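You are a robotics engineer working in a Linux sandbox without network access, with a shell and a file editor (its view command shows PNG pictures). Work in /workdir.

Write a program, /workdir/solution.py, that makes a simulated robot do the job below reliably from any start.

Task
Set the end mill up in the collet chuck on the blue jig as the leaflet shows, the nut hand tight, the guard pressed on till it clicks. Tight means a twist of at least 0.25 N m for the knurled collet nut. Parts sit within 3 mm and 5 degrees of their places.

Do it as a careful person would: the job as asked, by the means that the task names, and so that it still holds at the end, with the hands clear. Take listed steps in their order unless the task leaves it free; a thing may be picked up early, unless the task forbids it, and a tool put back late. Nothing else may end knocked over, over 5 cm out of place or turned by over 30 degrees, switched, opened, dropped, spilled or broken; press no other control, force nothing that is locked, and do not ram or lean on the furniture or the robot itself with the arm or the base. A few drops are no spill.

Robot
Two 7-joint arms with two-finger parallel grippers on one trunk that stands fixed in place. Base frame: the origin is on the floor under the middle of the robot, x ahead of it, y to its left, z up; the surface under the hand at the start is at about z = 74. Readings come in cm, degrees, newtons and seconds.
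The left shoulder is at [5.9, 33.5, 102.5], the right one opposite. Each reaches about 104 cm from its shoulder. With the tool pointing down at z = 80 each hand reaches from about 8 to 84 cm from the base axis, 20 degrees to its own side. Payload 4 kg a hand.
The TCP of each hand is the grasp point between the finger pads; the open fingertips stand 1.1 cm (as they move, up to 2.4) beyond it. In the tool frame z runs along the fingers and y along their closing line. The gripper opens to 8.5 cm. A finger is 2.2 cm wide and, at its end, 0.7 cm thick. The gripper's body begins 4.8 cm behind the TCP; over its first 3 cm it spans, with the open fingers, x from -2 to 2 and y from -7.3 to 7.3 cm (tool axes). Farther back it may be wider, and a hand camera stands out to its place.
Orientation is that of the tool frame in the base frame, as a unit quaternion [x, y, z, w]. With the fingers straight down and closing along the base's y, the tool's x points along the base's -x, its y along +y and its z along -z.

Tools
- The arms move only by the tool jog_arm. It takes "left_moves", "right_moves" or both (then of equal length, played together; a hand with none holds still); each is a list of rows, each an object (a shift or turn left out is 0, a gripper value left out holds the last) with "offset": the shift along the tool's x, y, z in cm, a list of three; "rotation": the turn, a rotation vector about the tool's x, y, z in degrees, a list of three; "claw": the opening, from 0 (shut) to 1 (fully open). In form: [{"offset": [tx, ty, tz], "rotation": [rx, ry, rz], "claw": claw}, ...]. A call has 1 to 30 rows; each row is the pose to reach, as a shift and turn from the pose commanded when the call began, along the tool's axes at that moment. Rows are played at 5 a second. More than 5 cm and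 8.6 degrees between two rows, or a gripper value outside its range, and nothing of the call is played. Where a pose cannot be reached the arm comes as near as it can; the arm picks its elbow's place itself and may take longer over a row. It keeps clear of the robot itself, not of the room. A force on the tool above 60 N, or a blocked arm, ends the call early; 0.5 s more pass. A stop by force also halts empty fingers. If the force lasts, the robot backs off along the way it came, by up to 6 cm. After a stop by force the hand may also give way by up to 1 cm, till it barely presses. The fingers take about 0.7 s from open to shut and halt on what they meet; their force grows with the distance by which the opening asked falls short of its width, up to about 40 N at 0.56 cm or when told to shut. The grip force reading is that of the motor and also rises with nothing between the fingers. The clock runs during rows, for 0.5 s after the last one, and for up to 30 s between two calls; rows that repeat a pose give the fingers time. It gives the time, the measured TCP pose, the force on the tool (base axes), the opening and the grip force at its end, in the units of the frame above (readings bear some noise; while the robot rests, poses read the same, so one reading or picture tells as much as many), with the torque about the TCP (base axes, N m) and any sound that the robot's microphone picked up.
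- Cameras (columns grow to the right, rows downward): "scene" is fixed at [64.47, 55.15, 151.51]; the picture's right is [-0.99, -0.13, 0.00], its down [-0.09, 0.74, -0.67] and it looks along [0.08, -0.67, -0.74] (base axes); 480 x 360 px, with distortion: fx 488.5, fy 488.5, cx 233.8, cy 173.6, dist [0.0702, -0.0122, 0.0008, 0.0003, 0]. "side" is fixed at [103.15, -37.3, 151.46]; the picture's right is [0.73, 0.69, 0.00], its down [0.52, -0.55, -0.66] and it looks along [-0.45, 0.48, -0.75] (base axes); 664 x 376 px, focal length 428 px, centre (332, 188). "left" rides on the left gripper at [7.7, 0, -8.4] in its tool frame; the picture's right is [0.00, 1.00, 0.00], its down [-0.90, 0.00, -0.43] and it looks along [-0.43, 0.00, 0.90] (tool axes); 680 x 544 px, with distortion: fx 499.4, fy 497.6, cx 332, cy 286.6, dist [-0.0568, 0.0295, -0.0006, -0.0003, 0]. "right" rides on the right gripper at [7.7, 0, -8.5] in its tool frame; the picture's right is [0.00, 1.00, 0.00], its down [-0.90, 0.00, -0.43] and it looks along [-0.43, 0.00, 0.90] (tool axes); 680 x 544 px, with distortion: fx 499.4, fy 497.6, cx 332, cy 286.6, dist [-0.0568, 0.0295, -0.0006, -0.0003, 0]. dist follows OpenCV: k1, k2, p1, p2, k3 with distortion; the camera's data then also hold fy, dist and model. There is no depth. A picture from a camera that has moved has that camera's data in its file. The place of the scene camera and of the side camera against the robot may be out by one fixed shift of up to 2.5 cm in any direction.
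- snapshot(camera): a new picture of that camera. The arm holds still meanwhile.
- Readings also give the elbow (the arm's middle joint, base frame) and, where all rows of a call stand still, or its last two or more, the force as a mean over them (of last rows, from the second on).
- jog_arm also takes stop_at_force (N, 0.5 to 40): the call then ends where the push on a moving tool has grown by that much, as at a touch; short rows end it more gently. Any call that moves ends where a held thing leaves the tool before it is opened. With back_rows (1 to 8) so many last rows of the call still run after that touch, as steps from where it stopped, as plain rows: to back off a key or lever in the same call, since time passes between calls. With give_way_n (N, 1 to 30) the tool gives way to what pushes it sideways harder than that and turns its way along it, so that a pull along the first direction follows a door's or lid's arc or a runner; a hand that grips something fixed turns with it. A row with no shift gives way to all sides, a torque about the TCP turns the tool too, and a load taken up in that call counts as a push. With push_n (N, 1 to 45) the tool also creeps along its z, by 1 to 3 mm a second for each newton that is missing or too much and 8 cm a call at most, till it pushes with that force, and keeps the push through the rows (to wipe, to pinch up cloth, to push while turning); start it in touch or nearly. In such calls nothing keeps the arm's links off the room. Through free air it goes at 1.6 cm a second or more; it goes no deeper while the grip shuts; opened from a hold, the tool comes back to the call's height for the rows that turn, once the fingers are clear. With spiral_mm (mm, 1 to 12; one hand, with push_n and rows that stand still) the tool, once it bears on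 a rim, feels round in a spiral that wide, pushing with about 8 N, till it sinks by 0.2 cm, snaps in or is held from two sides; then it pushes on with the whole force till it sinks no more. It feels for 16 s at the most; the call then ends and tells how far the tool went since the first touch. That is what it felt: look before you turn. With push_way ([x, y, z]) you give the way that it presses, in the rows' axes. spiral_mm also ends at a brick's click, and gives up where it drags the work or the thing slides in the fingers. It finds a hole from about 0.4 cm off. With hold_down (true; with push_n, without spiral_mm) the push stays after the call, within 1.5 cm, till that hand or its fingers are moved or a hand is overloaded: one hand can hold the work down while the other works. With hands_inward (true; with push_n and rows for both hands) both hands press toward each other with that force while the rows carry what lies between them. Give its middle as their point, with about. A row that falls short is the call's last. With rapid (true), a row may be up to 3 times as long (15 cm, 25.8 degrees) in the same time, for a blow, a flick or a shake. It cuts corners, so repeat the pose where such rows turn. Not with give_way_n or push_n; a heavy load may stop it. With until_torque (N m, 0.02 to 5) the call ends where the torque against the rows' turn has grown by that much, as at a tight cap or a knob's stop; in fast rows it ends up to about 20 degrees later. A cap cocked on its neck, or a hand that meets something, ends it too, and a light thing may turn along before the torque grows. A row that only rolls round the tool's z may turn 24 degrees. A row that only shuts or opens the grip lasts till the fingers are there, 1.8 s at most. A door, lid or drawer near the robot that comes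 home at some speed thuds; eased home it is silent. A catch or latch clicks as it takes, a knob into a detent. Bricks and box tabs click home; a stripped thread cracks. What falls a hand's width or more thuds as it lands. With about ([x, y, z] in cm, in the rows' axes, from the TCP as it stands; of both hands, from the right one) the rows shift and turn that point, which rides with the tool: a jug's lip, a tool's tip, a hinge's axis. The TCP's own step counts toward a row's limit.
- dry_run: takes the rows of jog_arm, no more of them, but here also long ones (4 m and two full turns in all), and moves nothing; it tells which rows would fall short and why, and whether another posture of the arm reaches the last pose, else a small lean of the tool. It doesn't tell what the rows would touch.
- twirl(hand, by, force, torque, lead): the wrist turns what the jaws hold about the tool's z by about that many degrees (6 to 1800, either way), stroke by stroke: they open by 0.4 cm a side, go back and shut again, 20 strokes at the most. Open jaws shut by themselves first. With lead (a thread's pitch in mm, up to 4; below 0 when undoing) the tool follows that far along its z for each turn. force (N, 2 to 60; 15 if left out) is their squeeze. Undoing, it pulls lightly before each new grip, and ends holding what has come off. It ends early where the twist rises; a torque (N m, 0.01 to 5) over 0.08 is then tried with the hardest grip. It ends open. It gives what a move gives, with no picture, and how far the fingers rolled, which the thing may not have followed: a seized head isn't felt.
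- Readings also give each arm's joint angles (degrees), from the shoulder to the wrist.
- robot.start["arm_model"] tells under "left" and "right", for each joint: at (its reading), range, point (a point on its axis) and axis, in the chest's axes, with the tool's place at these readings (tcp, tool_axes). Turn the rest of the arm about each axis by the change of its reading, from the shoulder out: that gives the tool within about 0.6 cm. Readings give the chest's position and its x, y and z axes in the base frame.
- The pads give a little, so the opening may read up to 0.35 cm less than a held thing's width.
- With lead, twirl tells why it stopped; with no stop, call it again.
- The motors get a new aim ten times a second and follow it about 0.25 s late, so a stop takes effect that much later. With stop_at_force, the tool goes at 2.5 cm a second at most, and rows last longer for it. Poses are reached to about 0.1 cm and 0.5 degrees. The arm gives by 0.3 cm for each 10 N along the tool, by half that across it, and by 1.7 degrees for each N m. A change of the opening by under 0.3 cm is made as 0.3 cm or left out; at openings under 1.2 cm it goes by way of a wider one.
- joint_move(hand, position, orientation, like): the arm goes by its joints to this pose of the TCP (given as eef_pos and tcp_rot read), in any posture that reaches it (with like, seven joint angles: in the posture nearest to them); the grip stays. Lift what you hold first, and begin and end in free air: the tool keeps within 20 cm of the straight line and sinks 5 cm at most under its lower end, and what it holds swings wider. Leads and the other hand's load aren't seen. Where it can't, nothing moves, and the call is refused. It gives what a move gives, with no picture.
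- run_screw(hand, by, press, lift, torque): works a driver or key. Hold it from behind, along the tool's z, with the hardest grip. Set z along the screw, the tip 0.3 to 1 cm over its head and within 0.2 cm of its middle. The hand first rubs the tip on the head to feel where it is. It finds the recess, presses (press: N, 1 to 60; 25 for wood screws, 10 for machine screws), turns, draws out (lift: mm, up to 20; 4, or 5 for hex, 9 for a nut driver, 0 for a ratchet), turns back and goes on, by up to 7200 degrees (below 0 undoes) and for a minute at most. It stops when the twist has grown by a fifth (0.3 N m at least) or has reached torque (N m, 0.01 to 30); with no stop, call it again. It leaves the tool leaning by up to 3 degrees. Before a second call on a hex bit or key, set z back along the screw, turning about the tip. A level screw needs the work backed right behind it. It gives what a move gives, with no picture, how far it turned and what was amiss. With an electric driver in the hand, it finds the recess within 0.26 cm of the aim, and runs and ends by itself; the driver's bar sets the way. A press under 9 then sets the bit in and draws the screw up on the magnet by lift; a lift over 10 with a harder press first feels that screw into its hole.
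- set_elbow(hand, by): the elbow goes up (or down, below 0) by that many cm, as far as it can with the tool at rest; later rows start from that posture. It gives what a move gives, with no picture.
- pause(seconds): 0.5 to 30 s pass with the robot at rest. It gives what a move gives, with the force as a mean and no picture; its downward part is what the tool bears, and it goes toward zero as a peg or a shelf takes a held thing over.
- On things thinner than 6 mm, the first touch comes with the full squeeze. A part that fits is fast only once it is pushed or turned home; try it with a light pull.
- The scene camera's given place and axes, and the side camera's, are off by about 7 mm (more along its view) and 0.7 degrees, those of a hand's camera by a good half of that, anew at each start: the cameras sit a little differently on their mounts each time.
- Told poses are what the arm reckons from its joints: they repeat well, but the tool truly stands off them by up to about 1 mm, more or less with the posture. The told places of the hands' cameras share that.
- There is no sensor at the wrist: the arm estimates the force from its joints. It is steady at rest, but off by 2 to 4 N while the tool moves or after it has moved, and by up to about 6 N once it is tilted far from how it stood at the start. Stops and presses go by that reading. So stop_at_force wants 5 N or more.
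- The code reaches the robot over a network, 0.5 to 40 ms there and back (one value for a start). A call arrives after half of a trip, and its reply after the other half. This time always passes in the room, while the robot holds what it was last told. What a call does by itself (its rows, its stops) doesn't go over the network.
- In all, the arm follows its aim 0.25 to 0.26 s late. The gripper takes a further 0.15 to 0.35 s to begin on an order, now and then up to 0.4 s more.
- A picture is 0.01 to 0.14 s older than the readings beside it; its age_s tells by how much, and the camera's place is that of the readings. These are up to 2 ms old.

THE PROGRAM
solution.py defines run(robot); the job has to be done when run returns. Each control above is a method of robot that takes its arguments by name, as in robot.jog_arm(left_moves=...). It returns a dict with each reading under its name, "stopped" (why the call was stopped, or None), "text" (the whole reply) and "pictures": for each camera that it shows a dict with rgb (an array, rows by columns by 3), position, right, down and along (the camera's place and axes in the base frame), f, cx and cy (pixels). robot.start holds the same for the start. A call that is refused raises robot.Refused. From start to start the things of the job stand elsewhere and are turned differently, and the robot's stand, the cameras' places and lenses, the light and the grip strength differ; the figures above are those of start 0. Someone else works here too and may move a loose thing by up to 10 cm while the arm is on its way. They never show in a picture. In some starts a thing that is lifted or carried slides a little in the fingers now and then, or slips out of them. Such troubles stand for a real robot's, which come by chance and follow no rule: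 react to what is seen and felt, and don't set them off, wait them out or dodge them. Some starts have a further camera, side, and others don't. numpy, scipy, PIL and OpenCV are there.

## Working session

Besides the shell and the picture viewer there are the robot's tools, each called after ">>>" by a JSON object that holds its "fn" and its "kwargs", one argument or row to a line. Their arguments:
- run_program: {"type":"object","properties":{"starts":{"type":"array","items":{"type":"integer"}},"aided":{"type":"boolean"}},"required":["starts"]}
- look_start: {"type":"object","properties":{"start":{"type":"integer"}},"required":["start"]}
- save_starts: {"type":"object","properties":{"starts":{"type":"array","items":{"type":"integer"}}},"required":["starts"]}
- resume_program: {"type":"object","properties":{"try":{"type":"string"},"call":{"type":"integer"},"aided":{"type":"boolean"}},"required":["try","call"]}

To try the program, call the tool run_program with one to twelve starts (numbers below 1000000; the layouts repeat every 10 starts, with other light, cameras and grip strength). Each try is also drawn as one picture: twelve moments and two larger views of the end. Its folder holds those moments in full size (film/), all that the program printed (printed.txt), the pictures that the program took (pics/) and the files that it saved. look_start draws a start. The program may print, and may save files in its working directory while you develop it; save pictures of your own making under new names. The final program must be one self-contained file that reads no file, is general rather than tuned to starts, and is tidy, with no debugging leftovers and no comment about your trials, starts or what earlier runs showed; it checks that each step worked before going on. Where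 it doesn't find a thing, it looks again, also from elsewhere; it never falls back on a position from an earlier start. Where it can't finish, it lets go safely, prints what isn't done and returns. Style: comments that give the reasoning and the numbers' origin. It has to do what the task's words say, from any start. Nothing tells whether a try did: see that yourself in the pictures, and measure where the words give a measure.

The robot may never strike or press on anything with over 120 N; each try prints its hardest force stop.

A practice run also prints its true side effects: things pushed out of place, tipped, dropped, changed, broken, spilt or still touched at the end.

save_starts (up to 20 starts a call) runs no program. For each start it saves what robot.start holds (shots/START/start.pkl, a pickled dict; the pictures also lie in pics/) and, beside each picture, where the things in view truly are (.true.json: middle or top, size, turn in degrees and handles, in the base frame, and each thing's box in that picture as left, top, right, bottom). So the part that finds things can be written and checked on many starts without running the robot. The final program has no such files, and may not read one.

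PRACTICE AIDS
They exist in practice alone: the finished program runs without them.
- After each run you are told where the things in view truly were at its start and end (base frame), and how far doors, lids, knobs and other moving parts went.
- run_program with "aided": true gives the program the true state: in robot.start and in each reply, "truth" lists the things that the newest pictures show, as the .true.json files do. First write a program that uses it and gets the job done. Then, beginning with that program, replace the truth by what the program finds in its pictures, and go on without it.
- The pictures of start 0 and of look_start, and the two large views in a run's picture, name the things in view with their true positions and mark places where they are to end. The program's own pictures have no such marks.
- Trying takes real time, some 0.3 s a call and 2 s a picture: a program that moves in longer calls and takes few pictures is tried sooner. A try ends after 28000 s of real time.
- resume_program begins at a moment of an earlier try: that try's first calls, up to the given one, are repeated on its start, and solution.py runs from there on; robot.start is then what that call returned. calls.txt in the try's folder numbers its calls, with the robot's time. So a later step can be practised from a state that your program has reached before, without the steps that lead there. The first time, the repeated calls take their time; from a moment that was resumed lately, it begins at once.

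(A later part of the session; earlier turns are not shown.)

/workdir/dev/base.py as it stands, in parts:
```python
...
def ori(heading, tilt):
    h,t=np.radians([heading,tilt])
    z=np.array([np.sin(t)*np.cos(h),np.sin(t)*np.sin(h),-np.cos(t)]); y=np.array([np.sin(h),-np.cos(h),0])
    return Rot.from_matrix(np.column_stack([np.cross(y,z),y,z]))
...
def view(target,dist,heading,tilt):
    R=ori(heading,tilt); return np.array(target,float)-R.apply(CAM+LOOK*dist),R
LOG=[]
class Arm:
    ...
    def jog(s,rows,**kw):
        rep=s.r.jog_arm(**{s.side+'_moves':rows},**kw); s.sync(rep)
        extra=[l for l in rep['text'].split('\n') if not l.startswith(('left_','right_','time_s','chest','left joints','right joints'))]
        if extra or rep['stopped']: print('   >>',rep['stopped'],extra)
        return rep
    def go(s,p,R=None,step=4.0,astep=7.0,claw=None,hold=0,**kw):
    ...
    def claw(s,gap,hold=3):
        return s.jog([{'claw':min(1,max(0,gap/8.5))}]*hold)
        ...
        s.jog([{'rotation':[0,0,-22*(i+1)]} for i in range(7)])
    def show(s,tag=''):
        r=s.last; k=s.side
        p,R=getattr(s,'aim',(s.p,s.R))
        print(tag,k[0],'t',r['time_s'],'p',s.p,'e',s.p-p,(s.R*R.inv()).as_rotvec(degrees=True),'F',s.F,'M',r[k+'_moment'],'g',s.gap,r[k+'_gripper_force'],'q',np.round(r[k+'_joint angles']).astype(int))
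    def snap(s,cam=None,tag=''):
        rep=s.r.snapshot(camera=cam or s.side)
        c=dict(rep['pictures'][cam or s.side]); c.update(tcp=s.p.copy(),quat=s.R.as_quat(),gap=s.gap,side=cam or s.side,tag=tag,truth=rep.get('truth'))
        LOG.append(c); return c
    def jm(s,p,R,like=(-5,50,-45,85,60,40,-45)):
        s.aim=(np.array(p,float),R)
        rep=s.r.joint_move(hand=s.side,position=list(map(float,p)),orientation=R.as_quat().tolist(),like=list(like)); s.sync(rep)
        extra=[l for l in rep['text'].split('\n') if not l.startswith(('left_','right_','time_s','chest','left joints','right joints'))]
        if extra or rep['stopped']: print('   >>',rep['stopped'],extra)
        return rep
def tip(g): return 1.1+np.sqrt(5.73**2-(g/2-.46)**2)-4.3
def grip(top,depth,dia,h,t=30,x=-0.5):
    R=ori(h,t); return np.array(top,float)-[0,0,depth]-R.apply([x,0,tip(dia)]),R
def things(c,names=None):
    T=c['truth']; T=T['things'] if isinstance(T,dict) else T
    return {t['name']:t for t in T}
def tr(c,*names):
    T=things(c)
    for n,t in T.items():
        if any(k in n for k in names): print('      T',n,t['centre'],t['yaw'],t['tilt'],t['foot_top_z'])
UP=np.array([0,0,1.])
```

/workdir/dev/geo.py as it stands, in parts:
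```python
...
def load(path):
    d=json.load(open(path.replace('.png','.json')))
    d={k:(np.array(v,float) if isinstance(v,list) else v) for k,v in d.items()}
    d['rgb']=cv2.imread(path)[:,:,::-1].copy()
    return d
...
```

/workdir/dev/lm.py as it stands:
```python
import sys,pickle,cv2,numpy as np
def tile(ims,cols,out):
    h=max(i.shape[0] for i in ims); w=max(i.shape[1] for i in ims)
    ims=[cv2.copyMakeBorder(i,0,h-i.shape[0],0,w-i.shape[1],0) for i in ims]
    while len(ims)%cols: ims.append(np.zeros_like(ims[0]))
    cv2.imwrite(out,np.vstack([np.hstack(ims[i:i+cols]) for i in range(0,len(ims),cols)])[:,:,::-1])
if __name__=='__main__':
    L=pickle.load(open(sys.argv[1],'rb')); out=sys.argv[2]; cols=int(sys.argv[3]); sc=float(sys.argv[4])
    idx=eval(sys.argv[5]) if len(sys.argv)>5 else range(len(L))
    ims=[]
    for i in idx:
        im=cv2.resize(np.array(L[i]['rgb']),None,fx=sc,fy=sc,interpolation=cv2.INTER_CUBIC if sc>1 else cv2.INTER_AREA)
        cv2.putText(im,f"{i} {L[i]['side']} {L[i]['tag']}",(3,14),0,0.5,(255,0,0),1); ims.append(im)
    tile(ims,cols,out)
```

```bash
cd /workdir; head -16 runs/006_start0/printed.txt | cut -c1-200; echo;  head -8 runs/006_start4/printed.txt | cut -c1-200; python3 dev/lm.py runs/006_start0/log.pkl /tmp/a.png 3 0.9 '[1,4,6]'
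```

```text
grip l t 26.1 p [74.1  21.32 87.9 ] e [-0.03 -0.02 -0.06] [ 0.06 -0.26  0.14] F [0.  1.1 0.4] M [0.12, 0.22, -0.12] g 2.91 39.7 q [-12  49 -39  83  55  34 -40]
      T taper holder [74.9, 21.2, 81.8] -26.0 0 [75.7, 88.0]
lift l t 27.1 p [74.13 21.33 90.08] e [ 0.   -0.01  0.12] [-0.11  0.01 -0.03] F [0.  1.5 0.2] M [-0.19, 0.09, -0.03] g 2.88 16.2 q [-12  48 -40  82  53  36 -38]
      T taper holder [74.9, 21.2, 81.8] -25.0 0 [75.7, 88.0]
   >> stopped in row 1 (left hand): the held thing left the tool; the commanded pose is now the measured one ['stopped in row 1 (left hand): the held thing left the tool; the commanded pose is now the
lift l t 28.2 p [74.16 21.38 91.87] e [ 0.03  0.04 -0.09] [ 0.11 -0.01  0.03] F [-0.2  1.6  0.1] M [-0.05, 0.13, -0.34] g 0.0 31.4 q [-13  47 -42  81  51  38 -36]
      T taper holder [74.7, 21.3, 81.8] -25.0 0 [75.7, 88.0]
lift l t 29.2 p [74.15 21.33 94.03] e [ 0.02 -0.01  0.07] [-0.08  0.01 -0.14] F [ 0.2  1.1 -1. ] M [0.14, -0.01, -0.42] g 0.0 31.2 q [-13  45 -43  79  49  41 -34]
      T taper holder [74.7, 21.3, 81.8] -25.0 0 [75.7, 88.0]
lift l t 30.2 p [74.13 21.38 96.95] e [ 0.    0.04 -0.01] [0. 0. 0.] F [-0.4  1.  -1.1] M [0.08, -0.02, -0.3] g 0.0 30.9 q [-14  44 -45  76  47  45 -31]
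      T taper holder [74.7, 21.3, 81.8] -25.0 0 [75.7, 88.0]
lift l t 31.2 p [74.1  21.26 99.86] e [-0.03 -0.08 -0.1 ] [0.09 0.1  0.14] F [-0.7  1.2 -0.7] M [-0.09, 0.07, -0.31] g 0.0 30.8 q [-14  42 -46  74  44  49 -28]
      T taper holder [74.7, 21.3, 81.8] -25.0 0 [75.7, 88.0]
   >> stopped in row 12 (left hand): the force on the tool changed by as much as was asked; the commanded pose now lies on the row's line, as far along as the tool got ["stopped in row 12 (left hand):
grip l t 43.7 p [72.88 21.5  87.98] e [-0.05 -0.04  0.02] [-0.1   0.12 -0.03] F [ 1.1  0.9 -0.4] M [0.14, 0.07, -0.19] g 2.88 39.9 q [-11  47 -37  86  54  32 -41]
      T taper holder [73.7, 21.4, 81.8] -24.0 0 [75.7, 88.0]

grip l t 26.0 p [70.9  22.42 88.  ] e [-0.03 -0.02  0.04] [-0.1  -0.24 -0.14] F [-0.4 -1.4  0.3] M [-0.09, -0.19, 0.12] g 2.92 45.1 q [-13  45 -36  91  55  29 -42]
      T taper holder [71.8, 22.4, 81.9] -88.0 0 [75.7, 88.0]
lift l t 26.9 p [70.89 22.52 89.95] e [-0.04  0.08 -0.01] [0.09 0.13 0.15] F [-1.1  1.7 -4.9] M [-0.28, -0.19, -0.03] g 2.92 45.1 q [-14  44 -38  89  52  32 -40]
      T taper holder [71.7, 22.4, 83.8] -88.0 0 [77.7, 90.0]
lift l t 27.8 p [70.97 22.4  91.91] e [ 0.04 -0.04 -0.05] [ 0.01  0.11 -0.  ] F [-2.3  1.8 -6.6] M [-0.33, -0.37, 0.1] g 2.92 45.1 q [-15  43 -41  88  51  35 -38]
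      T taper holder [71.8, 22.3, 85.7] -88.0 0 [79.6, 91.9]
lift l t 28.7 p [70.99 22.44 93.99] e [0.06 0.   0.03] [-0.01 -0.11  0.  ] F [-1.5  0.8 -6.1] M [0.01, -0.33, 0.03] g 2.92 44.7 q [-16  42 -43  86  49  38 -36]
      T taper holder [71.8, 22.4, 87.8] -88.0 0 [81.7, 94.0]
```

View /tmp/a.png

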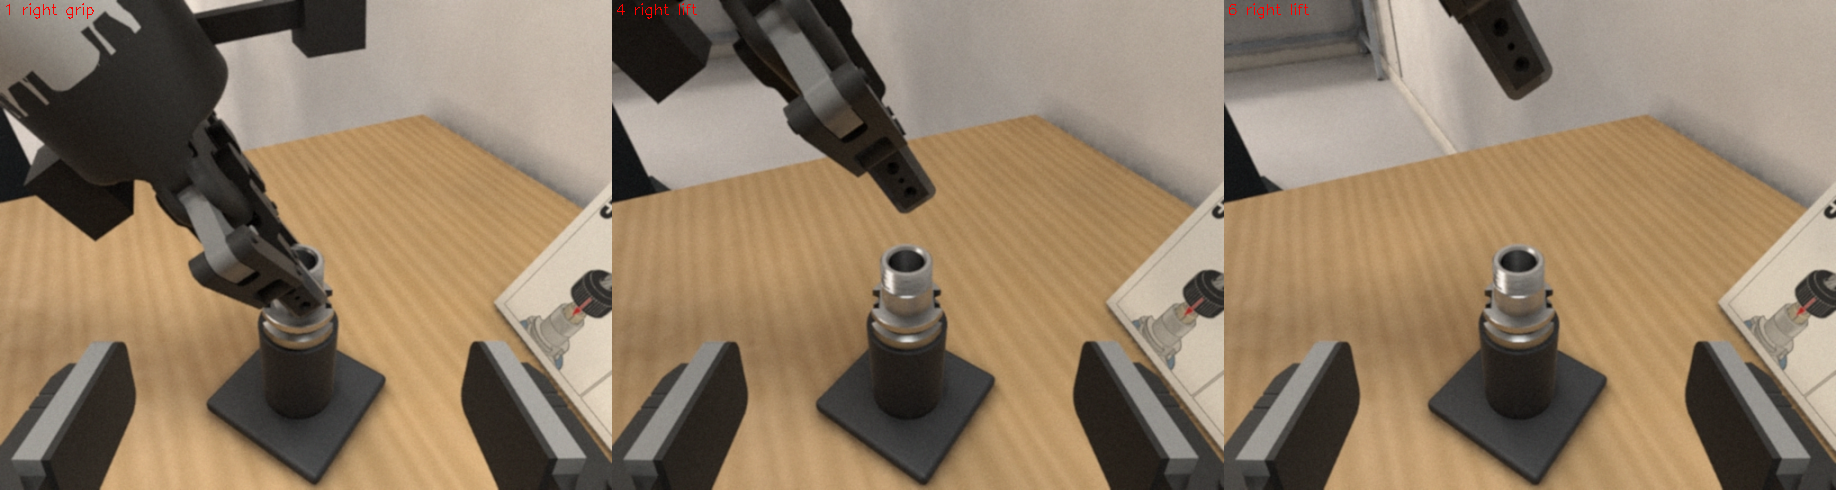

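```bash
cd /workdir
python3 - <<'EOF'
import re
s=open('/workdir/dev/base.py').read()
s=s.replace("if extra or rep['stopped']: print('   >>',rep['stopped'],extra)","if extra or rep['stopped']: print('   >>',extra)")
s=s.replace("print(tag,k[0],'t',r['time_s'],'p',s.p,'e',s.p-p,(s.R*R.inv()).as_rotvec(degrees=True),'F',s.F,'M',r[k+'_moment'],'g',s.gap,r[k+'_gripper_force'],'q',np.round(r[k+'_joint angles']).astype(int))",
"print(tag,k[0],r['time_s'],'p',s.p,'e',s.p-p,'F',s.F,'Mz',r[k+'_moment'][2],'g',s.gap,r[k+'_gripper_force'],*(['q',np.round(r[k+'_joint angles']).astype(int)] if q else []))").replace("def show(s,tag=''):","def show(s,tag='',q=0):")
s=s.replace("if any(k in n for k in names)","if any(n.endswith(k) for k in names)")
open('/workdir/dev/base.py','w').write(s)
EOF
cat > dev/e2.py <<'EOF'
def pick(A,name,full,ztop,depth,dia,h,lift):
    for k in range(4):
        T=things(A.snap(tag='find'))[full]; top=np.r_[T['centre'][:2],ztop]
        p,o=grip(top,depth,dia,h)
        A.go(np.r_[p[:2],A.p[2]],o,claw=(dia+2)/8.5); A.go(p+5*UP); A.go(p,step=2,stop_at_force=8); A.claw(0,4); A.show('grip')
        A.go(p+lift*UP,step=2); A.show('lift'); c=A.snap(tag='lift'); tr(c,name)
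        if A.gap>dia-.3: return things(c)[full]
def run(robot):
    L=Arm(robot,'left'); R=Arm(robot,'right')
    PL=([65,22,100],ori(-10,30)); PR=([60,-20,100],ori(10,30))
    L.jm(*PL); R.jm(*PR)
    J=np.array([73,2,0.])
    T=pick(L,'holder','taper holder',88,2.4,3.0,15,10)
    p,o=grip(J+[0,0,88],2.4,3.0,15+(-90-T['yaw']))
    L.go(p+10*UP,o,step=3); L.show('over'); tr(L.snap(tag='over'),'holder')
    L.go(p+2*UP,step=1,stop_at_force=8); L.show('in'); tr(L.snap(tag='in'),'holder')
    L.go(p-1*UP,step=.2,stop_at_force=12); L.show('seat'); tr(L.snap(tag='seat'),'holder')
    L.claw(5.5); L.go(L.p+6*UP); tr(L.snap(tag='done'),'holder')
    L.go(*view(J+[0,0,90],24,-60,75),claw=1); L.show('obs'); L.snap(tag='obs')
    for name,full,top,depth,dia,ztop in [('collet','collet',79.2,1.3,2.0,88.8),('mill','long end mill',83.3,3.5,1.0,93.9)]:
        R.go([65,-16,96],ori(10,30))
        pick(R,name,full,top,depth,dia,10,15)
        p,o=grip(J+[0,0,ztop],depth,dia,30)
        R.go(p+8*UP,o,step=3); R.go(p+4.5*UP,o,step=3);R.show('over'); tr(R.snap(tag='over'),name); L.snap(tag='over')
        R.go(p-1*UP,step=.2,stop_at_force=7); R.show('seat'); tr(R.snap(tag='seat'),name); L.snap(tag='seat')
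        R.claw(dia+1.6); R.go(R.p+8*UP); tr(R.snap(tag='done'),name);  L.snap(tag='done')
    pickle.dump(LOG,open('log.pkl','wb'))
EOF
cat dev/base.py dev/e2.py > solution.py
```

```text
(no output)
```

>>> {"fn": "run_program", "kwargs": {
  "starts": [0],
  "aided": true
}}

```text
start 0: the program ran to its end; ended at 88 s after 58 calls; force stops 0; side effects: none; picture: runs/007_start0/film.png
truly, at the start (base frame, cm): taper holder middle [74.9, 21.2, 81.8], turned -26.0 degrees; collet middle [68.7, -11.5, 77.3], turned -83.0 degrees; long end mill middle [69.5, -17.4, 78.8], turned -83.0 degrees; knurled collet nut middle [59.6, -6.4, 75.3], turned -118.0 degrees; tip guard middle [70.2, -23.4, 77.2], turned -83.0 degrees; collet block middle [69.5, -17.4, 75.3], turned -83.0 degrees; holder stand middle [74.9, 21.2, 78.4], turned -61.0 degrees
truly, at the end (base frame, cm): taper holder middle [73.0, 2.0, 81.8], turned -91.0 degrees; collet middle [73.0, 2.0, 87.1], turned -65.0 degrees; long end mill middle [65.7, -6.5, 74.5], turned 150.0 degrees; knurled collet nut middle [59.6, -6.6, 75.3], turned -117.0 degrees; tip guard middle [70.2, -23.3, 77.2], turned -83.0 degrees; holder stand middle [74.8, 21.2, 78.4], turned -61.0 degrees; collet block middle [69.4, -17.3, 75.3], turned -83.0 degrees; leaflet middle [100.8, -0.4, 87.3], turned -101.0 degrees
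 [0.2 0.3 0. ] Mz -0.05 g 2.91 39.4
lift l 28.9 p [74.19 21.08 97.94] e [ 0.05  0.08 -0.02] F [-0.2  1.5 -5.4] Mz -0.31 g 2.88 39.8
      T taper holder [75.0, 21.3, 91.2] -30.0 0 [85.0, 97.3]
over l 31.4 p [72.38  2.49 97.8 ] e [-0.07 -0.06 -0.16] F [ 0.5 -0.5 -5.5] Mz -0.12 g 2.88 39.5
      T taper holder [72.9, 2.0, 90.6] -90.0 1 [84.4, 96.7]
in l 35.1 p [72.57  2.6  89.98] e [0.12 0.05 0.02] F [ 1.1 -1.5 -5.1] Mz -0.04 g 2.88 39.9
      T taper holder [73.1, 2.1, 82.7] -90.0 1 [76.5, 88.9]
   >> ["stopped in row 9 (left hand): the force on the tool changed by as much as was asked; the commanded pose now lies on the row's line, as far along as the tool got"]
seat l 37.5 p [72.51  2.63 89.56] e [0.06 0.08 2.6 ] F [-0.8  0.2 -1. ] Mz -0.4 g 2.88 39.2
      T taper holder [73.0, 2.1, 82.3] -90.0 0 [76.2, 88.5]
      T taper holder [73.0, 1.9, 81.8] -91.0 0 [75.7, 88.0]
obs l 42.2 p [66.97 12.52 95.99] e [0.02 0.05 0.04] F [ 1.8 -1.2 -1.7] Mz -0.4 g 8.51 0.1
grip r 50.3 p [ 67.89 -11.7   80.35] e [-0.   -0.06  0.03] F [ 1.7 -0.8  1.4] Mz 0.05 g 1.98 39.7
lift r 52.5 p [ 67.8  -11.65  95.37] e [-0.09 -0.01  0.05] F [ 1.   0.2 -0.6] Mz -0.15 g 1.98 40.0
      T collet [68.6, -11.4, 92.3] -83.0 0 [90.4, 94.2]
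over r 55.1 p [72.35  1.6  94.44] e [0.06 0.01 0.02] F [0.  1.2 1.4] Mz -0.01 g 1.98 39.9
      T collet [73.1, 2.1, 91.4] -63.0 0 [89.5, 93.3]
   >> ["stopped in row 23 (right hand): the force on the tool changed by as much as was asked; the commanded pose now lies on the row's line, as far along as the tool got"]
seat r 60.4 p [72.3   1.51 90.64] e [ 0.01 -0.08  1.72] F [0.6 0.2 4. ] Mz 0.12 g 1.98 39.3
      T collet [73.0, 2.0, 87.6] -63.0 0 [85.7, 89.5]
      T collet [73.0, 2.0, 87.1] -65.0 0 [85.2, 89.0]
grip r 73.2 p [ 68.68 -17.48  82.18] e [-0.    0.06 -0.06] F [1.5 1.3 0.4] Mz -0.13 g 0.99 39.8
lift r 75.3 p [ 68.68 -17.55  97.29] e [-0.   -0.01  0.05] F [ 1.9  0.6 -0.8] Mz 0.05 g 0.99 40.0
      T long end mill [69.4, -17.3, 93.9] -84.0 0 [89.5, 98.4]
   >> ['heard: thud', 'stopped in row 7 (right hand): the held thing left the tool; the commanded pose is now the measured one']
over r 78.2 p [72.31  1.58 97.29] e [ 0.03 -0.   -0.05] F [2.4 1.2 1.6] Mz 0.13 g 0.0 32.6
      T long end mill [65.7, -6.5, 74.5] 150.0 90 [73.8, 75.2]
seat r 84.5 p [72.21  1.6  91.89] e [-0.07  0.02  0.05] F [1.5 0.3 1.2] Mz 0.17 g 0.0 31.6
      T long end mill [65.7, -6.5, 74.5] 150.0 90 [73.8, 75.2]
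      T long end mill [65.7, -6.5, 74.5] 150.0 90 [73.8, 75.2]
```

```bash
cd /workdir
sed -i 's/if extra or rep\[.stopped.\]: print(.   >>.,extra)/if extra or rep["stopped"]: print("   >>",[e.split("; the commanded")[0] for e in extra])/' dev/base.py
cat > dev/e3.py <<'EOF'
    pick(R,'nut','knurled collet nut',76.6,2.0,4.2,20,20)
    p,o=grip(J+[0,0,89.5],2.0,4.2,30)
    R.go(p+9*UP,o,step=3); R.go(p+8*UP,o,step=3);R.show('over'); tr(R.snap(tag='over'),'nut'); L.snap(tag='over')
    R.go(p-1*UP,step=.3,stop_at_force=7); R.show('seat'); tr(R.snap(tag='seat'),'nut','mill','collet'); L.snap(tag='seat')
    pickle.dump(LOG,open('log.pkl','wb'))
EOF
cat dev/base.py dev/e2.py dev/e3.py > solution.py
```

```text
(no output)
```

>>> {"fn": "run_program", "kwargs": {
  "starts": [10],
  "aided": true
}}

```text
start 10: the program ran to its end; ended at 102 s after 72 calls; force stops 0; side effects: chuck nut is still touched; picture: runs/008_start10/film.png
truly, at the start (base frame, cm): taper holder middle [74.9, 21.2, 81.8], turned -26.0 degrees; collet middle [68.7, -11.5, 77.3], turned -83.0 degrees; long end mill middle [69.5, -17.4, 78.8], turned -83.0 degrees; knurled collet nut middle [59.6, -6.4, 75.3], turned -118.0 degrees; tip guard middle [70.2, -23.4, 77.2], turned -83.0 degrees; collet block middle [69.5, -17.4, 75.3], turned -83.0 degrees
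truly, at the end (base frame, cm): taper holder middle [73.0, 2.0, 81.8], turned -91.0 degrees; collet middle [73.0, 2.0, 87.1], turned -61.0 degrees; long end mill middle [73.0, 2.0, 89.6], turned -59.0 degrees; knurled collet nut middle [73.0, 2.2, 93.2], turned -107.0 degrees; tip guard middle [70.1, -23.0, 77.2], turned -83.0 degrees; holder stand middle [74.8, 21.3, 78.4], turned -61.0 degrees; collet block middle [69.4, -17.1, 75.3], turned -83.0 degrees; leaflet middle [100.8, -0.4, 87.3], turned -101.0 degrees
] e [-0.02 -0.01  0.94] F [-1.   1.6  0.2] Mz -0.02 g 2.93 40.0
      T taper holder [73.0, 2.0, 81.9] -90.0 0 [75.7, 88.0]
      T taper holder [73.0, 2.0, 81.8] -90.0 0 [75.7, 88.0]
obs l 43.0 p [66.94 12.53 95.97] e [-0.01  0.06  0.02] F [-1.   0.5  1.2] Mz -0.14 g 8.48 0.0
grip r 50.9 p [ 67.88 -11.63  80.3 ] e [-0.01  0.01 -0.02] F [-0.5 -2.1 -0.8] Mz 0.04 g 2.0 39.9
lift r 53.0 p [ 67.87 -11.71  95.35] e [-0.02 -0.07  0.03] F [-0.8 -0.1 -0.7] Mz -0.31 g 2.0 39.9
      T collet [68.7, -11.5, 92.4] -83.0 3 [90.4, 94.3]
over r 55.5 p [72.28  1.57 94.37] e [-0.01 -0.02 -0.05] F [0.6 0.4 0. ] Mz -0.27 g 2.0 40.1
      T collet [73.0, 2.1, 91.4] -63.0 3 [89.5, 93.4]
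   >> ['stopped in row 24 (right hand): the force on the tool changed by as much as was asked']
seat r 60.9 p [72.26  1.48 90.6 ] e [-0.03 -0.11  1.68] F [ 0.1 -0.4  0.3] Mz -0.01 g 2.0 39.6
      T collet [73.0, 2.1, 87.6] -63.0 3 [85.7, 89.6]
      T collet [73.0, 2.0, 87.1] -60.0 0 [85.2, 89.0]
grip r 73.4 p [ 68.59 -17.51  82.16] e [ 0.01  0.03 -0.08] F [-1.  -0.2 -0.2] Mz -0.14 g 0.99 40.0
lift r 75.5 p [ 68.49 -17.57  97.35] e [-0.09 -0.03  0.11] F [-1.1  0.5 -2.1] Mz -0.33 g 0.99 40.0
      T long end mill [69.3, -17.2, 94.0] -84.0 0 [89.6, 98.5]
over r 78.3 p [72.29  1.58 97.37] e [ 0.01 -0.    0.03] F [0.6 1.4 0.3] Mz -0.14 g 0.99 39.9
      T long end mill [73.0, 2.2, 94.1] -64.0 0 [89.6, 98.5]
   >> ['stopped in row 8 (right hand): the force on the tool changed by as much as was asked']
seat r 80.5 p [72.25  1.7  96.72] e [-0.03  0.12  4.88] F [-0.7  0.   1.3] Mz -0.21 g 0.99 39.8
      T long end mill [72.9, 2.3, 93.5] -64.0 0 [89.0, 97.9]
      T long end mill [73.0, 2.0, 89.6] -59.0 0 [85.2, 94.1]
grip r 92.2 p [58.9  -6.67 76.77] e [-0.03 -0.03 -0.06] F [-0.6  0.1  0.4] Mz -0.12 g 4.07 39.4
lift r 95.7 p [58.76 -6.51 96.69] e [-0.17  0.13 -0.14] F [ 0.   0.5 -1.7] Mz -0.07 g 4.07 39.3
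      T knurled collet nut [59.5, -6.1, 95.2] -117.0 0 [93.9, 96.5]
over r 98.3 p [72.4   1.61 97.76] e [ 0.02 -0.03  0.03] F [ 1.  -1.8 -1.5] Mz -0.04 g 4.07 39.5
      T knurled collet nut [73.0, 2.2, 96.3] -107.0 1 [95.0, 97.7]
   >> ['stopped in row 14 (right hand): the force on the tool changed by as much as was asked']
seat r 101.7 p [72.38  1.66 94.63] e [-0.    0.02  5.9 ] F [-1.3 -0.5 -1.8] Mz -0.22 g 4.07 39.4
      T collet [73.0, 2.0, 87.1] -61.0 0 [85.2, 89.0]
      T long end mill [73.0, 2.0, 89.6] -59.0 0 [85.2, 94.1]
      T knurled collet nut [73.0, 2.2, 93.2] -107.0 1 [91.9, 94.5]
```

```bash
cd /workdir; tail -4 runs/008_start10/calls.txt; cat > dev/e4.py <<'EOF'
def run(robot):
    L=Arm(robot,'left'); R=Arm(robot,'right')
    R.go(R.p+[0,0,1]); R.go(R.p+[0,-.2,0]); tr(R.snap(),'nut')
    p=R.p.copy(); p[2]=88.5
    R.go(p,step=.3,stop_at_force=8); R.show('seat'); tr(R.snap(tag='seat'),'nut'); L.snap(tag='seat')
    T=things(R.snap())['knurled collet nut']; 
    c=R.p+R.R.apply([-.5,0,tip(4.1)])
    def stroke(deg,**kw):
        c=R.R.inv().apply(np.r_[AX-R.p[:2],0]); up=R.R.inv().apply(UP); n=int(np.ceil(abs(deg)/6))
        rep=R.jog([{'rotation':(up*deg*(i+1)/n).tolist()} for i in range(n)],about=c.tolist(),**kw)
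        return rep
    AX=c[:2]
    down=lambda:R.R.inv().apply(-UP).tolist()
    R.jog([{}]*8,push_n=8,push_way=down()); R.show('push'); tr(R.snap(),'nut')
    stroke(-50,push_n=8,push_way=down(),until_torque=0.5); R.show('turn',1); tr(R.snap(),'nut'); 
    for k in range(6):
        R.claw(5.2); stroke(90); R.claw(0); R.show('regrip'); tr(R.snap(),'nut')
        stroke(-90,push_n=8,push_way=down(),until_torque=0.5); R.show('turn',1); tr(R.snap(),'nut'); L.snap(tag='turn')
    pickle.dump(LOG,open('log.pkl','wb'))
EOF
cat dev/base.py dev/e4.py > solution.py
```

```text
69 98.3 s snapshot
70 101.7 s jog_arm
71 101.7 s snapshot
72 101.7 s snapshot
```

>>> {"fn": "resume_program", "kwargs": {
  "try": "008_start10",
  "call": 70,
  "aided": true
}}

```text
start 10: the program ran to its end; ended at 180 s after 53 calls; force stops 0; side effects: chuck holder is still touched; picture: runs/009_start10/film.png
truly, at the start (base frame, cm): taper holder middle [74.9, 21.2, 81.8], turned -26.0 degrees; collet middle [68.7, -11.5, 77.3], turned -83.0 degrees; long end mill middle [69.5, -17.4, 78.8], turned -83.0 degrees; knurled collet nut middle [59.6, -6.4, 75.3], turned -118.0 degrees; tip guard middle [70.2, -23.4, 77.2], turned -83.0 degrees; collet block middle [69.5, -17.4, 75.3], turned -83.0 degrees
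truly, at the end (base frame, cm): taper holder middle [73.0, 2.0, 81.9], turned -92.0 degrees; collet middle [73.0, 2.1, 87.1], turned -60.0 degrees; long end mill middle [73.0, 2.1, 89.7], turned -57.0 degrees; knurled collet nut middle [73.0, 2.1, 88.4], turned -152.0 degrees; tip guard middle [70.1, -23.0, 77.2], turned -83.0 degrees; collet block middle [69.4, -17.1, 75.3], turned -83.0 degrees; holder stand middle [74.8, 21.3, 78.4], turned -61.0 degrees; leaflet middle [100.8, -0.4, 87.3], turned -101.0 degrees
g 4.07 38.9
      T knurled collet nut [73.0, 2.0, 88.5] -106.0 0 [87.2, 89.8]
turn r 114.1 p [72.35  2.12 90.01] e [-0.09  0.74  1.51] F [-1.5 -0.3  5.9] Mz -0.17 g 4.07 38.8 q [ 31  58 -19  49  47  65 -76]
      T knurled collet nut [73.0, 2.0, 88.5] -156.0 0 [87.2, 89.8]
regrip r 121.4 p [72.74  0.95 89.38] e [ 0.3  -0.43  0.88] F [ 1.5 -0.6  0.8] Mz -0.16 g 4.05 40.2
      T knurled collet nut [73.0, 2.0, 88.5] -155.0 0 [87.2, 89.8]
turn r 125.4 p [72.18  2.18 89.41] e [-0.26  0.8   0.91] F [-2.5 -0.5  6.7] Mz 0.03 g 4.05 39.7 q [ 33  58 -13  50  42  62 -75]
      T knurled collet nut [73.0, 2.0, 88.5] 115.0 0 [87.2, 89.8]
regrip r 132.5 p [72.66  0.78 88.51] e [ 0.22 -0.6   0.01] F [ 2.3  1.4 -0.1] Mz -0.19 g 4.05 40.0
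      T knurled collet nut [73.0, 2.0, 88.5] 116.0 0 [87.2, 89.8]
turn r 136.0 p [71.98  2.25 88.5 ] e [-0.46  0.87  0.  ] F [-1.1 -0.4  6.7] Mz -0.11 g 4.05 40.5 q [ 36  57  -7  52  38  58 -75]
      T knurled collet nut [73.0, 2.0, 88.5] 26.0 0 [87.1, 89.8]
regrip r 143.0 p [72.58  0.58 87.79] e [ 0.14 -0.8  -0.71] F [ 1.3 -0.3  1.1] Mz -0.27 g 4.05 39.6
      T knurled collet nut [73.0, 2.0, 88.5] 26.0 0 [87.2, 89.8]
turn r 146.5 p [71.76  2.34 87.8 ] e [-0.68  0.96 -0.7 ] F [-0.8 -0.3  5.6] Mz -0.13 g 4.05 38.8 q [ 38  57  -2  54  34  56 -75]
      T knurled collet nut [73.0, 2.0, 88.4] -64.0 0 [87.1, 89.7]
regrip r 154.1 p [72.52  0.35 87.  ] e [ 0.08 -1.03 -1.5 ] F [3.2 0.9 2.3] Mz 0.01 g 4.0 39.3
      T knurled collet nut [73.0, 2.0, 88.4] -64.0 0 [87.1, 89.7]
turn r 158.4 p [71.56  2.34 87.07] e [-0.88  0.96 -1.43] F [-1.8 -2.8  9.3] Mz -0.02 g 4.05 38.9 q [ 39  57   2  55  31  54 -74]
      T knurled collet nut [73.0, 2.0, 88.4] -151.0 0 [87.1, 89.7]
regrip r 165.9 p [72.5   0.16 86.25] e [ 0.06 -1.22 -2.25] F [1.9 0.2 0.1] Mz -0.25 g 4.48 39.2
      T knurled collet nut [73.0, 2.0, 88.4] -151.0 0 [87.1, 89.7]
   >> ['stopped in row 12 (right hand): the held thing left the tool']
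turn r 169.5 p [69.62  0.94 86.81] e [-2.82 -0.44 -1.69] F [-2.5 -2.2 -1.6] Mz -0.11 g 0.0 28.2 q [ 31  48  -4  76  32  32 -50]
      T knurled collet nut [73.1, 2.1, 88.4] -151.0 0 [87.1, 89.7]
regrip r 176.8 p [73.91 -1.66 86.89] e [ 1.47 -3.04 -1.61] F [-1.2 -2.4  2.9] Mz -0.1 g 0.0 31.7
      T knurled collet nut [73.0, 2.0, 88.4] -150.0 0 [87.1, 89.7]
turn r 180.5 p [70.38 -0.83 86.18] e [-2.06 -2.21 -2.32] F [  3.8 -20.9  10.2] Mz -0.26 g 0.0 32.0 q [ 34  48   3  78  26  27 -47]
      T knurled collet nut [73.0, 2.1, 88.4] -152.0 0 [87.1, 89.7]
```

```bash
cd /workdir; head -7 runs/009_start10/printed.txt | cut -c1-200; python3 - <<'EOF'
import sys; sys.path.insert(0,'dev')
from lm import *
L=pickle.load(open('runs/009_start10/log.pkl','rb'))
ii=[i for i,c in enumerate(L) if c['side']=='left']
ims=[]
for i in ii[:4]:
    im=np.array(L[i]['rgb'])[150:450,182:482]; im=cv2.resize(im,None,fx=1.6,fy=1.6,interpolation=cv2.INTER_CUBIC); ims.append(im)
tile(ims,4,'/tmp/a.png')
EOF
```

```text
      T knurled collet nut [73.1, 2.0, 94.1] -107.0 1 [92.8, 95.4]
   >> ['stopped in row 22 (right hand): the force on the tool changed by as much as was asked']
seat r 109.6 p [72.41  1.41 89.98] e [-0.03  0.03  1.48] F [-0.5 -0.8  2.7] Mz -0.01 g 4.07 38.8
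      T knurled collet nut [73.0, 2.0, 88.5] -107.0 0 [87.2, 89.9]
push r 111.7 p [72.41  1.41 89.98] e [-0.03  0.03  1.48] F [-1.3 -1.3  6.2] Mz 0.0 g 4.07 38.9
      T knurled collet nut [73.0, 2.0, 88.5] -106.0 0 [87.2, 89.8]
turn r 114.1 p [72.35  2.12 90.01] e [-0.09  0.74  1.51] F [-1.5 -0.3  5.9] Mz -0.17 g 4.07 38.8 q [ 31  58 -19  49  47  65 -76]
```

View /tmp/a.png

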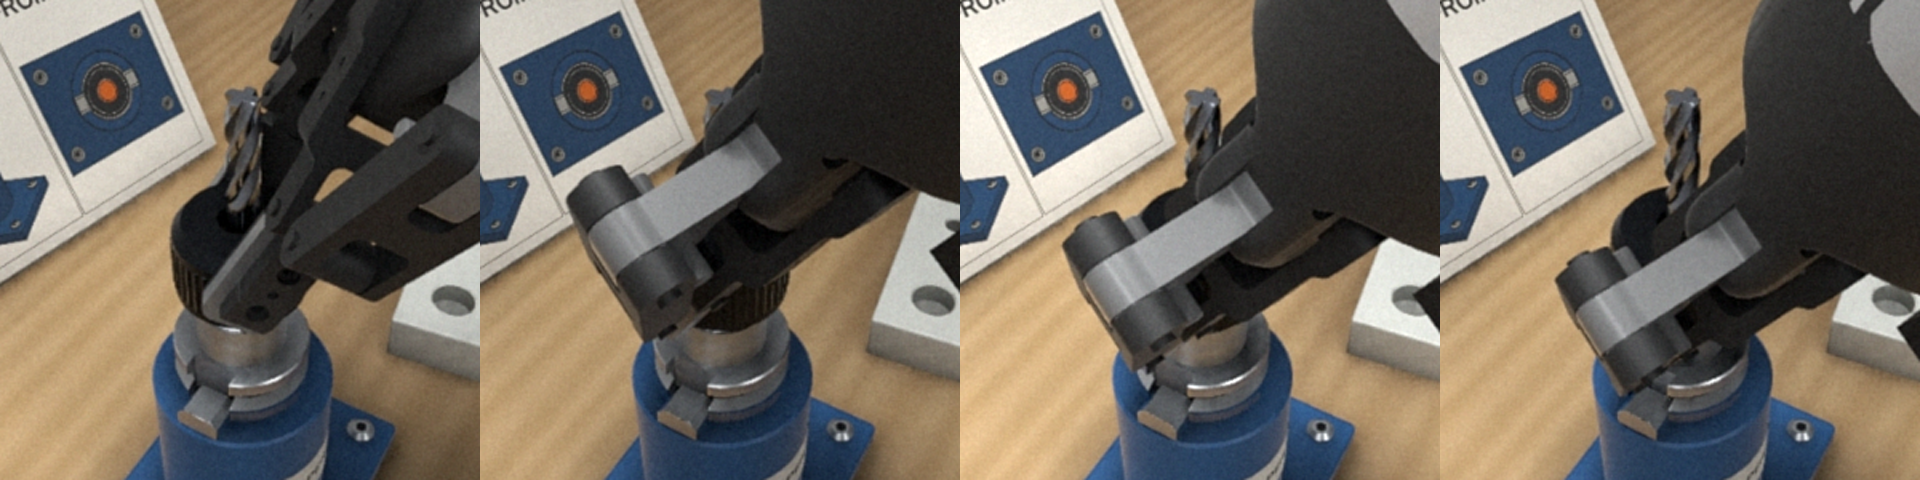

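```bash
cd /workdir; sed -n 1,8p runs/009_start10/calls.txt | tail -3; sed -n 70,80p runs/009_start10/calls.txt; cat >> dev/base.py <<'EOF'
def path(A,poses,**kw):
    rows=[{'offset':A.R.inv().apply(p-A.p).tolist(),'rotation':(A.R.inv()*R).as_rotvec(degrees=True).tolist()} for p,R in poses]
    A.aim=poses[-1]
    return A.jog(rows,**kw)
EOF
cat > dev/e4.py <<'EOF'
def run(robot):
    L=Arm(robot,'left'); R=Arm(robot,'right')
    R.go(R.p+[0,0,1]); R.go(R.p+[0,-.2,0])
    p=R.p.copy(); p[2]=88.5
    R.go(p,step=.3,stop_at_force=8); R.show('seat')
    c=R.p+R.R.apply([-.5,0,tip(4.2)]); c[2]+=2.0
    def stroke(h0,h1,st=6,**kw):
        n=int(np.ceil(abs(h1-h0)/st))
        return path(R,[grip(c,2.0,4.2,h) for h in np.linspace(h0,h1,n+1)[1:]],**kw)
    stroke(30,-15,until_torque=.4); R.show('turn',1); tr(R.snap(),'nut')
    h=-15
    for k in range(14):
        R.claw(5.2); stroke(h,75,8); R.claw(0); m0=R.last['right_moment']
        rep=stroke(75,-15,until_torque=0.4); R.show('turn',1); print('     M',m0,R.last['right_moment']); tr(R.snap(),'nut')
        z=R.R.apply([0,0,1]); h=np.degrees(np.arctan2(z[1],z[0]))
        if rep['stopped']: print('heading',h); break
    pickle.dump(LOG,open('log.pkl','wb'))
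EOF
cat dev/base.py dev/e4.py > solution.py
```

```text
6 24.6 s jog_arm
7 26.5 s jog_arm
8 28.2 s jog_arm
70 101.7 s jog_arm
71 103.2 s jog_arm
72 104.6 s jog_arm
73 104.6 s snapshot
74 109.6 s jog_arm
75 109.6 s snapshot
76 109.6 s snapshot
77 109.6 s snapshot
78 111.7 s jog_arm
79 111.8 s snapshot
80 114.1 s jog_arm
```

>>> {"fn": "resume_program", "kwargs": {
  "try": "008_start10",
  "call": 70,
  "aided": true
}}

```text
start 10: the program ran to its end; ended at 230 s after 65 calls; force stops 0; side effects: chuck nut is still touched; picture: runs/010_start10/film.png
truly, at the start (base frame, cm): taper holder middle [74.9, 21.2, 81.8], turned -26.0 degrees; collet middle [68.7, -11.5, 77.3], turned -83.0 degrees; long end mill middle [69.5, -17.4, 78.8], turned -83.0 degrees; knurled collet nut middle [59.6, -6.4, 75.3], turned -118.0 degrees; tip guard middle [70.2, -23.4, 77.2], turned -83.0 degrees; collet block middle [69.5, -17.4, 75.3], turned -83.0 degrees
truly, at the end (base frame, cm): taper holder middle [73.0, 2.0, 81.9], turned -88.0 degrees; collet middle [72.9, 2.0, 87.1], turned -59.0 degrees; long end mill middle [72.9, 2.0, 89.7], turned -56.0 degrees; knurled collet nut middle [73.0, 2.0, 88.1], turned -128.0 degrees; tip guard middle [70.1, -23.0, 77.2], turned -83.0 degrees; holder stand middle [74.8, 21.3, 78.4], turned -61.0 degrees; collet block middle [69.4, -17.1, 75.3], turned -83.0 degrees; leaflet middle [100.8, -0.4, 87.3], turned -101.0 degrees
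[-0.01  0.08  0.04] F [-2.1  0.7 -1.9] Mz -0.08 g 4.05 39.1 q [ 29  57 -21  52  48  62 -73]
     M [-0.18, -0.11, -0.17] [-0.06, -0.46, -0.08]
      T knurled collet nut [73.0, 2.0, 88.4] -60.0 0 [87.1, 89.7]
turn r 151.8 p [72.28  2.04 89.99] e [-0.06  0.08 -0.01] F [-1.8  1.  -3.5] Mz -0.13 g 4.07 39.3 q [ 30  57 -20  52  48  62 -73]
     M [-0.35, -0.07, -0.14] [-0.07, -0.44, -0.13]
      T knurled collet nut [73.0, 2.0, 88.4] -151.0 0 [87.1, 89.7]
turn r 162.1 p [72.37  1.92 89.97] e [ 0.03 -0.04 -0.03] F [ 0.5 -0.3 -0.9] Mz 0.01 g 4.05 39.3 q [ 30  57 -20  52  48  61 -73]
     M [-0.25, -0.25, -0.23] [0.31, -0.28, 0.01]
      T knurled collet nut [73.0, 1.9, 88.4] 120.0 0 [87.0, 89.7]
turn r 172.1 p [72.36  1.95 89.97] e [ 0.02 -0.01 -0.03] F [-1.2 -1.5 -0.2] Mz -0.05 g 4.05 39.2 q [ 29  57 -21  52  48  61 -73]
     M [-0.18, 0.09, -0.07] [0.17, -0.21, -0.05]
      T knurled collet nut [73.0, 1.9, 88.3] 30.0 0 [87.0, 89.6]
turn r 181.7 p [72.35  1.93 89.99] e [ 0.01 -0.03 -0.01] F [ 0.8  1.2 -1.5] Mz -0.11 g 4.05 39.6 q [ 30  57 -20  52  48  61 -74]
     M [-0.36, 0.0, -0.04] [-0.05, -0.43, -0.11]
      T knurled collet nut [73.0, 1.9, 88.3] -60.0 0 [87.0, 89.6]
turn r 191.3 p [72.34  1.97 89.99] e [-0.    0.01 -0.01] F [-1.9 -1.3 -1.5] Mz 0.04 g 4.05 39.9 q [ 30  57 -20  52  47  62 -73]
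     M [-0.24, -0.08, -0.14] [0.04, -0.62, 0.04]
      T knurled collet nut [73.0, 1.9, 88.2] -150.0 0 [86.9, 89.6]
turn r 201.2 p [72.36  2.   90.02] e [0.02 0.04 0.02] F [-1.7 -2.9 -1.1] Mz -0.04 g 4.05 40.2 q [ 30  57 -20  52  47  61 -73]
     M [-0.32, -0.06, -0.05] [0.28, -0.49, -0.04]
      T knurled collet nut [73.0, 2.0, 88.2] 120.0 0 [86.9, 89.5]
turn r 210.4 p [72.35  1.95 90.01] e [ 0.01 -0.01  0.01] F [-2.1 -1.  -2.2] Mz 0.08 g 4.05 40.3 q [ 29  57 -20  52  48  61 -73]
     M [-0.38, -0.2, -0.21] [0.02, -0.48, 0.08]
      T knurled collet nut [73.0, 1.9, 88.2] 30.0 0 [86.9, 89.5]
turn r 220.5 p [72.33  1.94 89.98] e [-0.01 -0.02 -0.02] F [ 1.5  0.3 -0.8] Mz 0.08 g 4.05 39.7 q [ 30  57 -19  53  47  60 -73]
     M [-0.42, -0.38, -0.13] [0.1, -0.33, 0.08]
      T knurled collet nut [73.0, 1.9, 88.1] -60.0 0 [86.8, 89.4]
   >> ['stopped in row 13 (right hand): the torque grew by the amount asked']
turn r 230.0 p [72.28  1.74 90.03] e [-0.06 -0.22  0.03] F [ 1.  -3.5  1. ] Mz 0.03 g 4.07 39.8 q [ 21  52 -25  64  48  47 -54]
     M [-0.41, 0.12, 0.03] [0.19, 0.01, 0.03]
      T knurled collet nut [73.0, 2.0, 88.1] -128.0 0 [86.8, 89.4]
heading 6.335804351995002
```

```bash
cd /workdir; tail -3 runs/010_start10/calls.txt; cat > dev/e4.py <<'EOF'
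def run(robot):
    L=Arm(robot,'left'); R=Arm(robot,'right')
    c=R.p+R.R.apply([-.5,0,tip(4.2)]); c[2]+=2.0
    def stroke(h0,h1,st=6,**kw):
        n=int(np.ceil(abs(h1-h0)/st))
        return path(R,[grip(c,2.0,4.2,h) for h in np.linspace(h0,h1,n+1)[1:]],**kw)
    R.claw(5.2); stroke(6,75,8); R.claw(0); h=75
    for k in range(18):
        stroke(h,h-5,3); h-=5; z=R.R.apply([0,0,1]); T=things(R.snap())
        print(h,round(np.degrees(np.arctan2(z[1],z[0])),1),R.last['right_moment'],R.F,R.gap,T['knurled collet nut']['yaw'],T['knurled collet nut']['foot_top_z'],T['taper holder']['yaw'])
EOF
cat dev/base.py dev/e4.py > solution.py
```

```text
133 226.9 s jog_arm
134 230.0 s jog_arm
135 230.0 s snapshot
```

>>> {"fn": "resume_program", "kwargs": {
  "try": "010_start10",
  "call": 134,
  "aided": true
}}

```text
start 10: the program ran to its end; ended at 252 s after 39 calls; force stops 0; side effects: chuck nut is still touched; picture: runs/011_start10/film.png
truly, at the start (base frame, cm): taper holder middle [74.9, 21.2, 81.8], turned -26.0 degrees; collet middle [68.7, -11.5, 77.3], turned -83.0 degrees; long end mill middle [69.5, -17.4, 78.8], turned -83.0 degrees; knurled collet nut middle [59.6, -6.4, 75.3], turned -118.0 degrees; tip guard middle [70.2, -23.4, 77.2], turned -83.0 degrees; collet block middle [69.5, -17.4, 75.3], turned -83.0 degrees
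truly, at the end (base frame, cm): taper holder middle [73.0, 2.0, 81.9], turned -92.0 degrees; collet middle [72.9, 2.0, 87.1], turned -62.0 degrees; long end mill middle [72.9, 2.0, 89.7], turned -60.0 degrees; knurled collet nut middle [73.0, 2.0, 88.1], turned -136.0 degrees; tip guard middle [70.1, -23.0, 77.2], turned -83.0 degrees; holder stand middle [74.8, 21.3, 78.4], turned -61.0 degrees; collet block middle [69.4, -17.1, 75.3], turned -83.0 degrees; leaflet middle [100.8, -0.4, 87.3], turned -101.0 degrees
70 70.1 [-0.17, 0.15, 0.08] [3.6 0.2 1. ] 4.16 -131.0 [86.8, 89.4] -92.0
65 65.0 [-0.28, 0.07, 0.13] [ 3.6 -0.7  1.4] 4.07 -131.0 [86.8, 89.4] -92.0
60 60.5 [-0.13, -0.18, 0.75] [ 4.7 -0.9  0.4] 4.07 -133.0 [86.8, 89.4] -92.0
55 54.5 [-0.19, -0.29, 0.61] [ 3.7 -1.6 -0.4] 4.12 -134.0 [86.8, 89.4] -92.0
50 50.2 [-0.24, -0.3, 0.4] [ 2.5 -1.3  0.7] 4.16 -135.0 [86.8, 89.4] -92.0
45 45.0 [-0.04, -0.31, 0.25] [ 2.7 -1.8 -0.4] 4.2 -135.0 [86.8, 89.4] -92.0
40 39.5 [-0.21, -0.24, 0.03] [ 3.2 -1.1 -0.3] 4.16 -135.0 [86.8, 89.4] -92.0
35 34.4 [0.07, -0.3, -0.1] [ 1.1 -1.9 -0.6] 4.12 -135.0 [86.8, 89.4] -92.0
30 30.6 [-0.03, -0.47, 0.14] [ 3.  -2.2 -0.4] 4.05 -135.0 [86.8, 89.4] -92.0
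25 25.1 [0.02, -0.47, 0.49] [ 1.5 -4.3  0.4] 4.12 -135.0 [86.8, 89.4] -92.0
20 20.1 [0.05, -0.35, 0.64] [ 2.3 -5.3  0.6] 4.16 -135.0 [86.8, 89.4] -92.0
15 15.2 [0.0, -0.39, 0.32] [ 3.6 -4.   1. ] 4.2 -136.0 [86.8, 89.4] -92.0
10 9.6 [0.11, -0.11, 0.35] [ 1.8 -4.8  1.7] 4.2 -136.0 [86.8, 89.4] -92.0
5 4.8 [0.26, -0.39, -0.01] [ 0.6 -3.5  0.8] 4.12 -136.0 [86.8, 89.4] -92.0
0 0.3 [-0.11, -0.6, -0.03] [-0.3 -2.3 -0.3] 4.07 -136.0 [86.8, 89.4] -92.0
-5 -4.8 [-0.22, -0.28, 0.69] [-0.3 -4.4  0.7] 4.07 -136.0 [86.8, 89.4] -92.0
-10 -10.2 [-0.09, -0.32, 0.5] [-0.2 -4.5  0. ] 4.16 -136.0 [86.8, 89.4] -92.0
-15 -14.9 [-0.1, -0.44, 0.4] [-0.5 -3.3 -1. ] 4.2 -136.0 [86.8, 89.4] -92.0
```

```bash
cd /workdir
tail -2 runs/011_start10/calls.txt; sed -n '1,/^def run/p' dev/e2.py | head -n -1 >> dev/base.py; cat > dev/e4.py <<'EOF'
def run(robot):
    L=Arm(robot,'left'); R=Arm(robot,'right'); J=np.array([73,2,0.])
    R.claw(5.5); R.go(R.p+R.R.apply([0,0,-8])); L.snap(tag='tight'); R.go([65,-18,96],ori(10,30))
    T=pick(R,'guard','tip guard',79.0,1.8,1.8,10,20)
    p,o=grip(J+[0,0,94.4],1.8,1.8,30)
    R.go(p+5*UP,o,step=3); R.show('over'); T=things(R.snap(tag='over'))['tip guard']; L.snap(tag='over')
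    d=np.array([72.95,2.0,0])-T['centre']; d[2]=0; p=p+d
    R.go(p+4*UP); 
    for dz in np.arange(3.4,-1,-.3):
        R.go(p+dz*UP,hold=2); R.show('%.1f'%dz); tr(R.snap(),'guard')
        if R.F[2]>25: break
    L.snap(tag='on')
    R.claw(3.5); R.go(R.p+6*UP); tr(R.snap(tag='done'),'guard','mill'); L.snap(tag='done')
    pickle.dump(LOG,open('log.pkl','wb'))
EOF
cat dev/base.py dev/e4.py > solution.py
```

```text
172 252.2 s jog_arm
173 252.2 s snapshot
```

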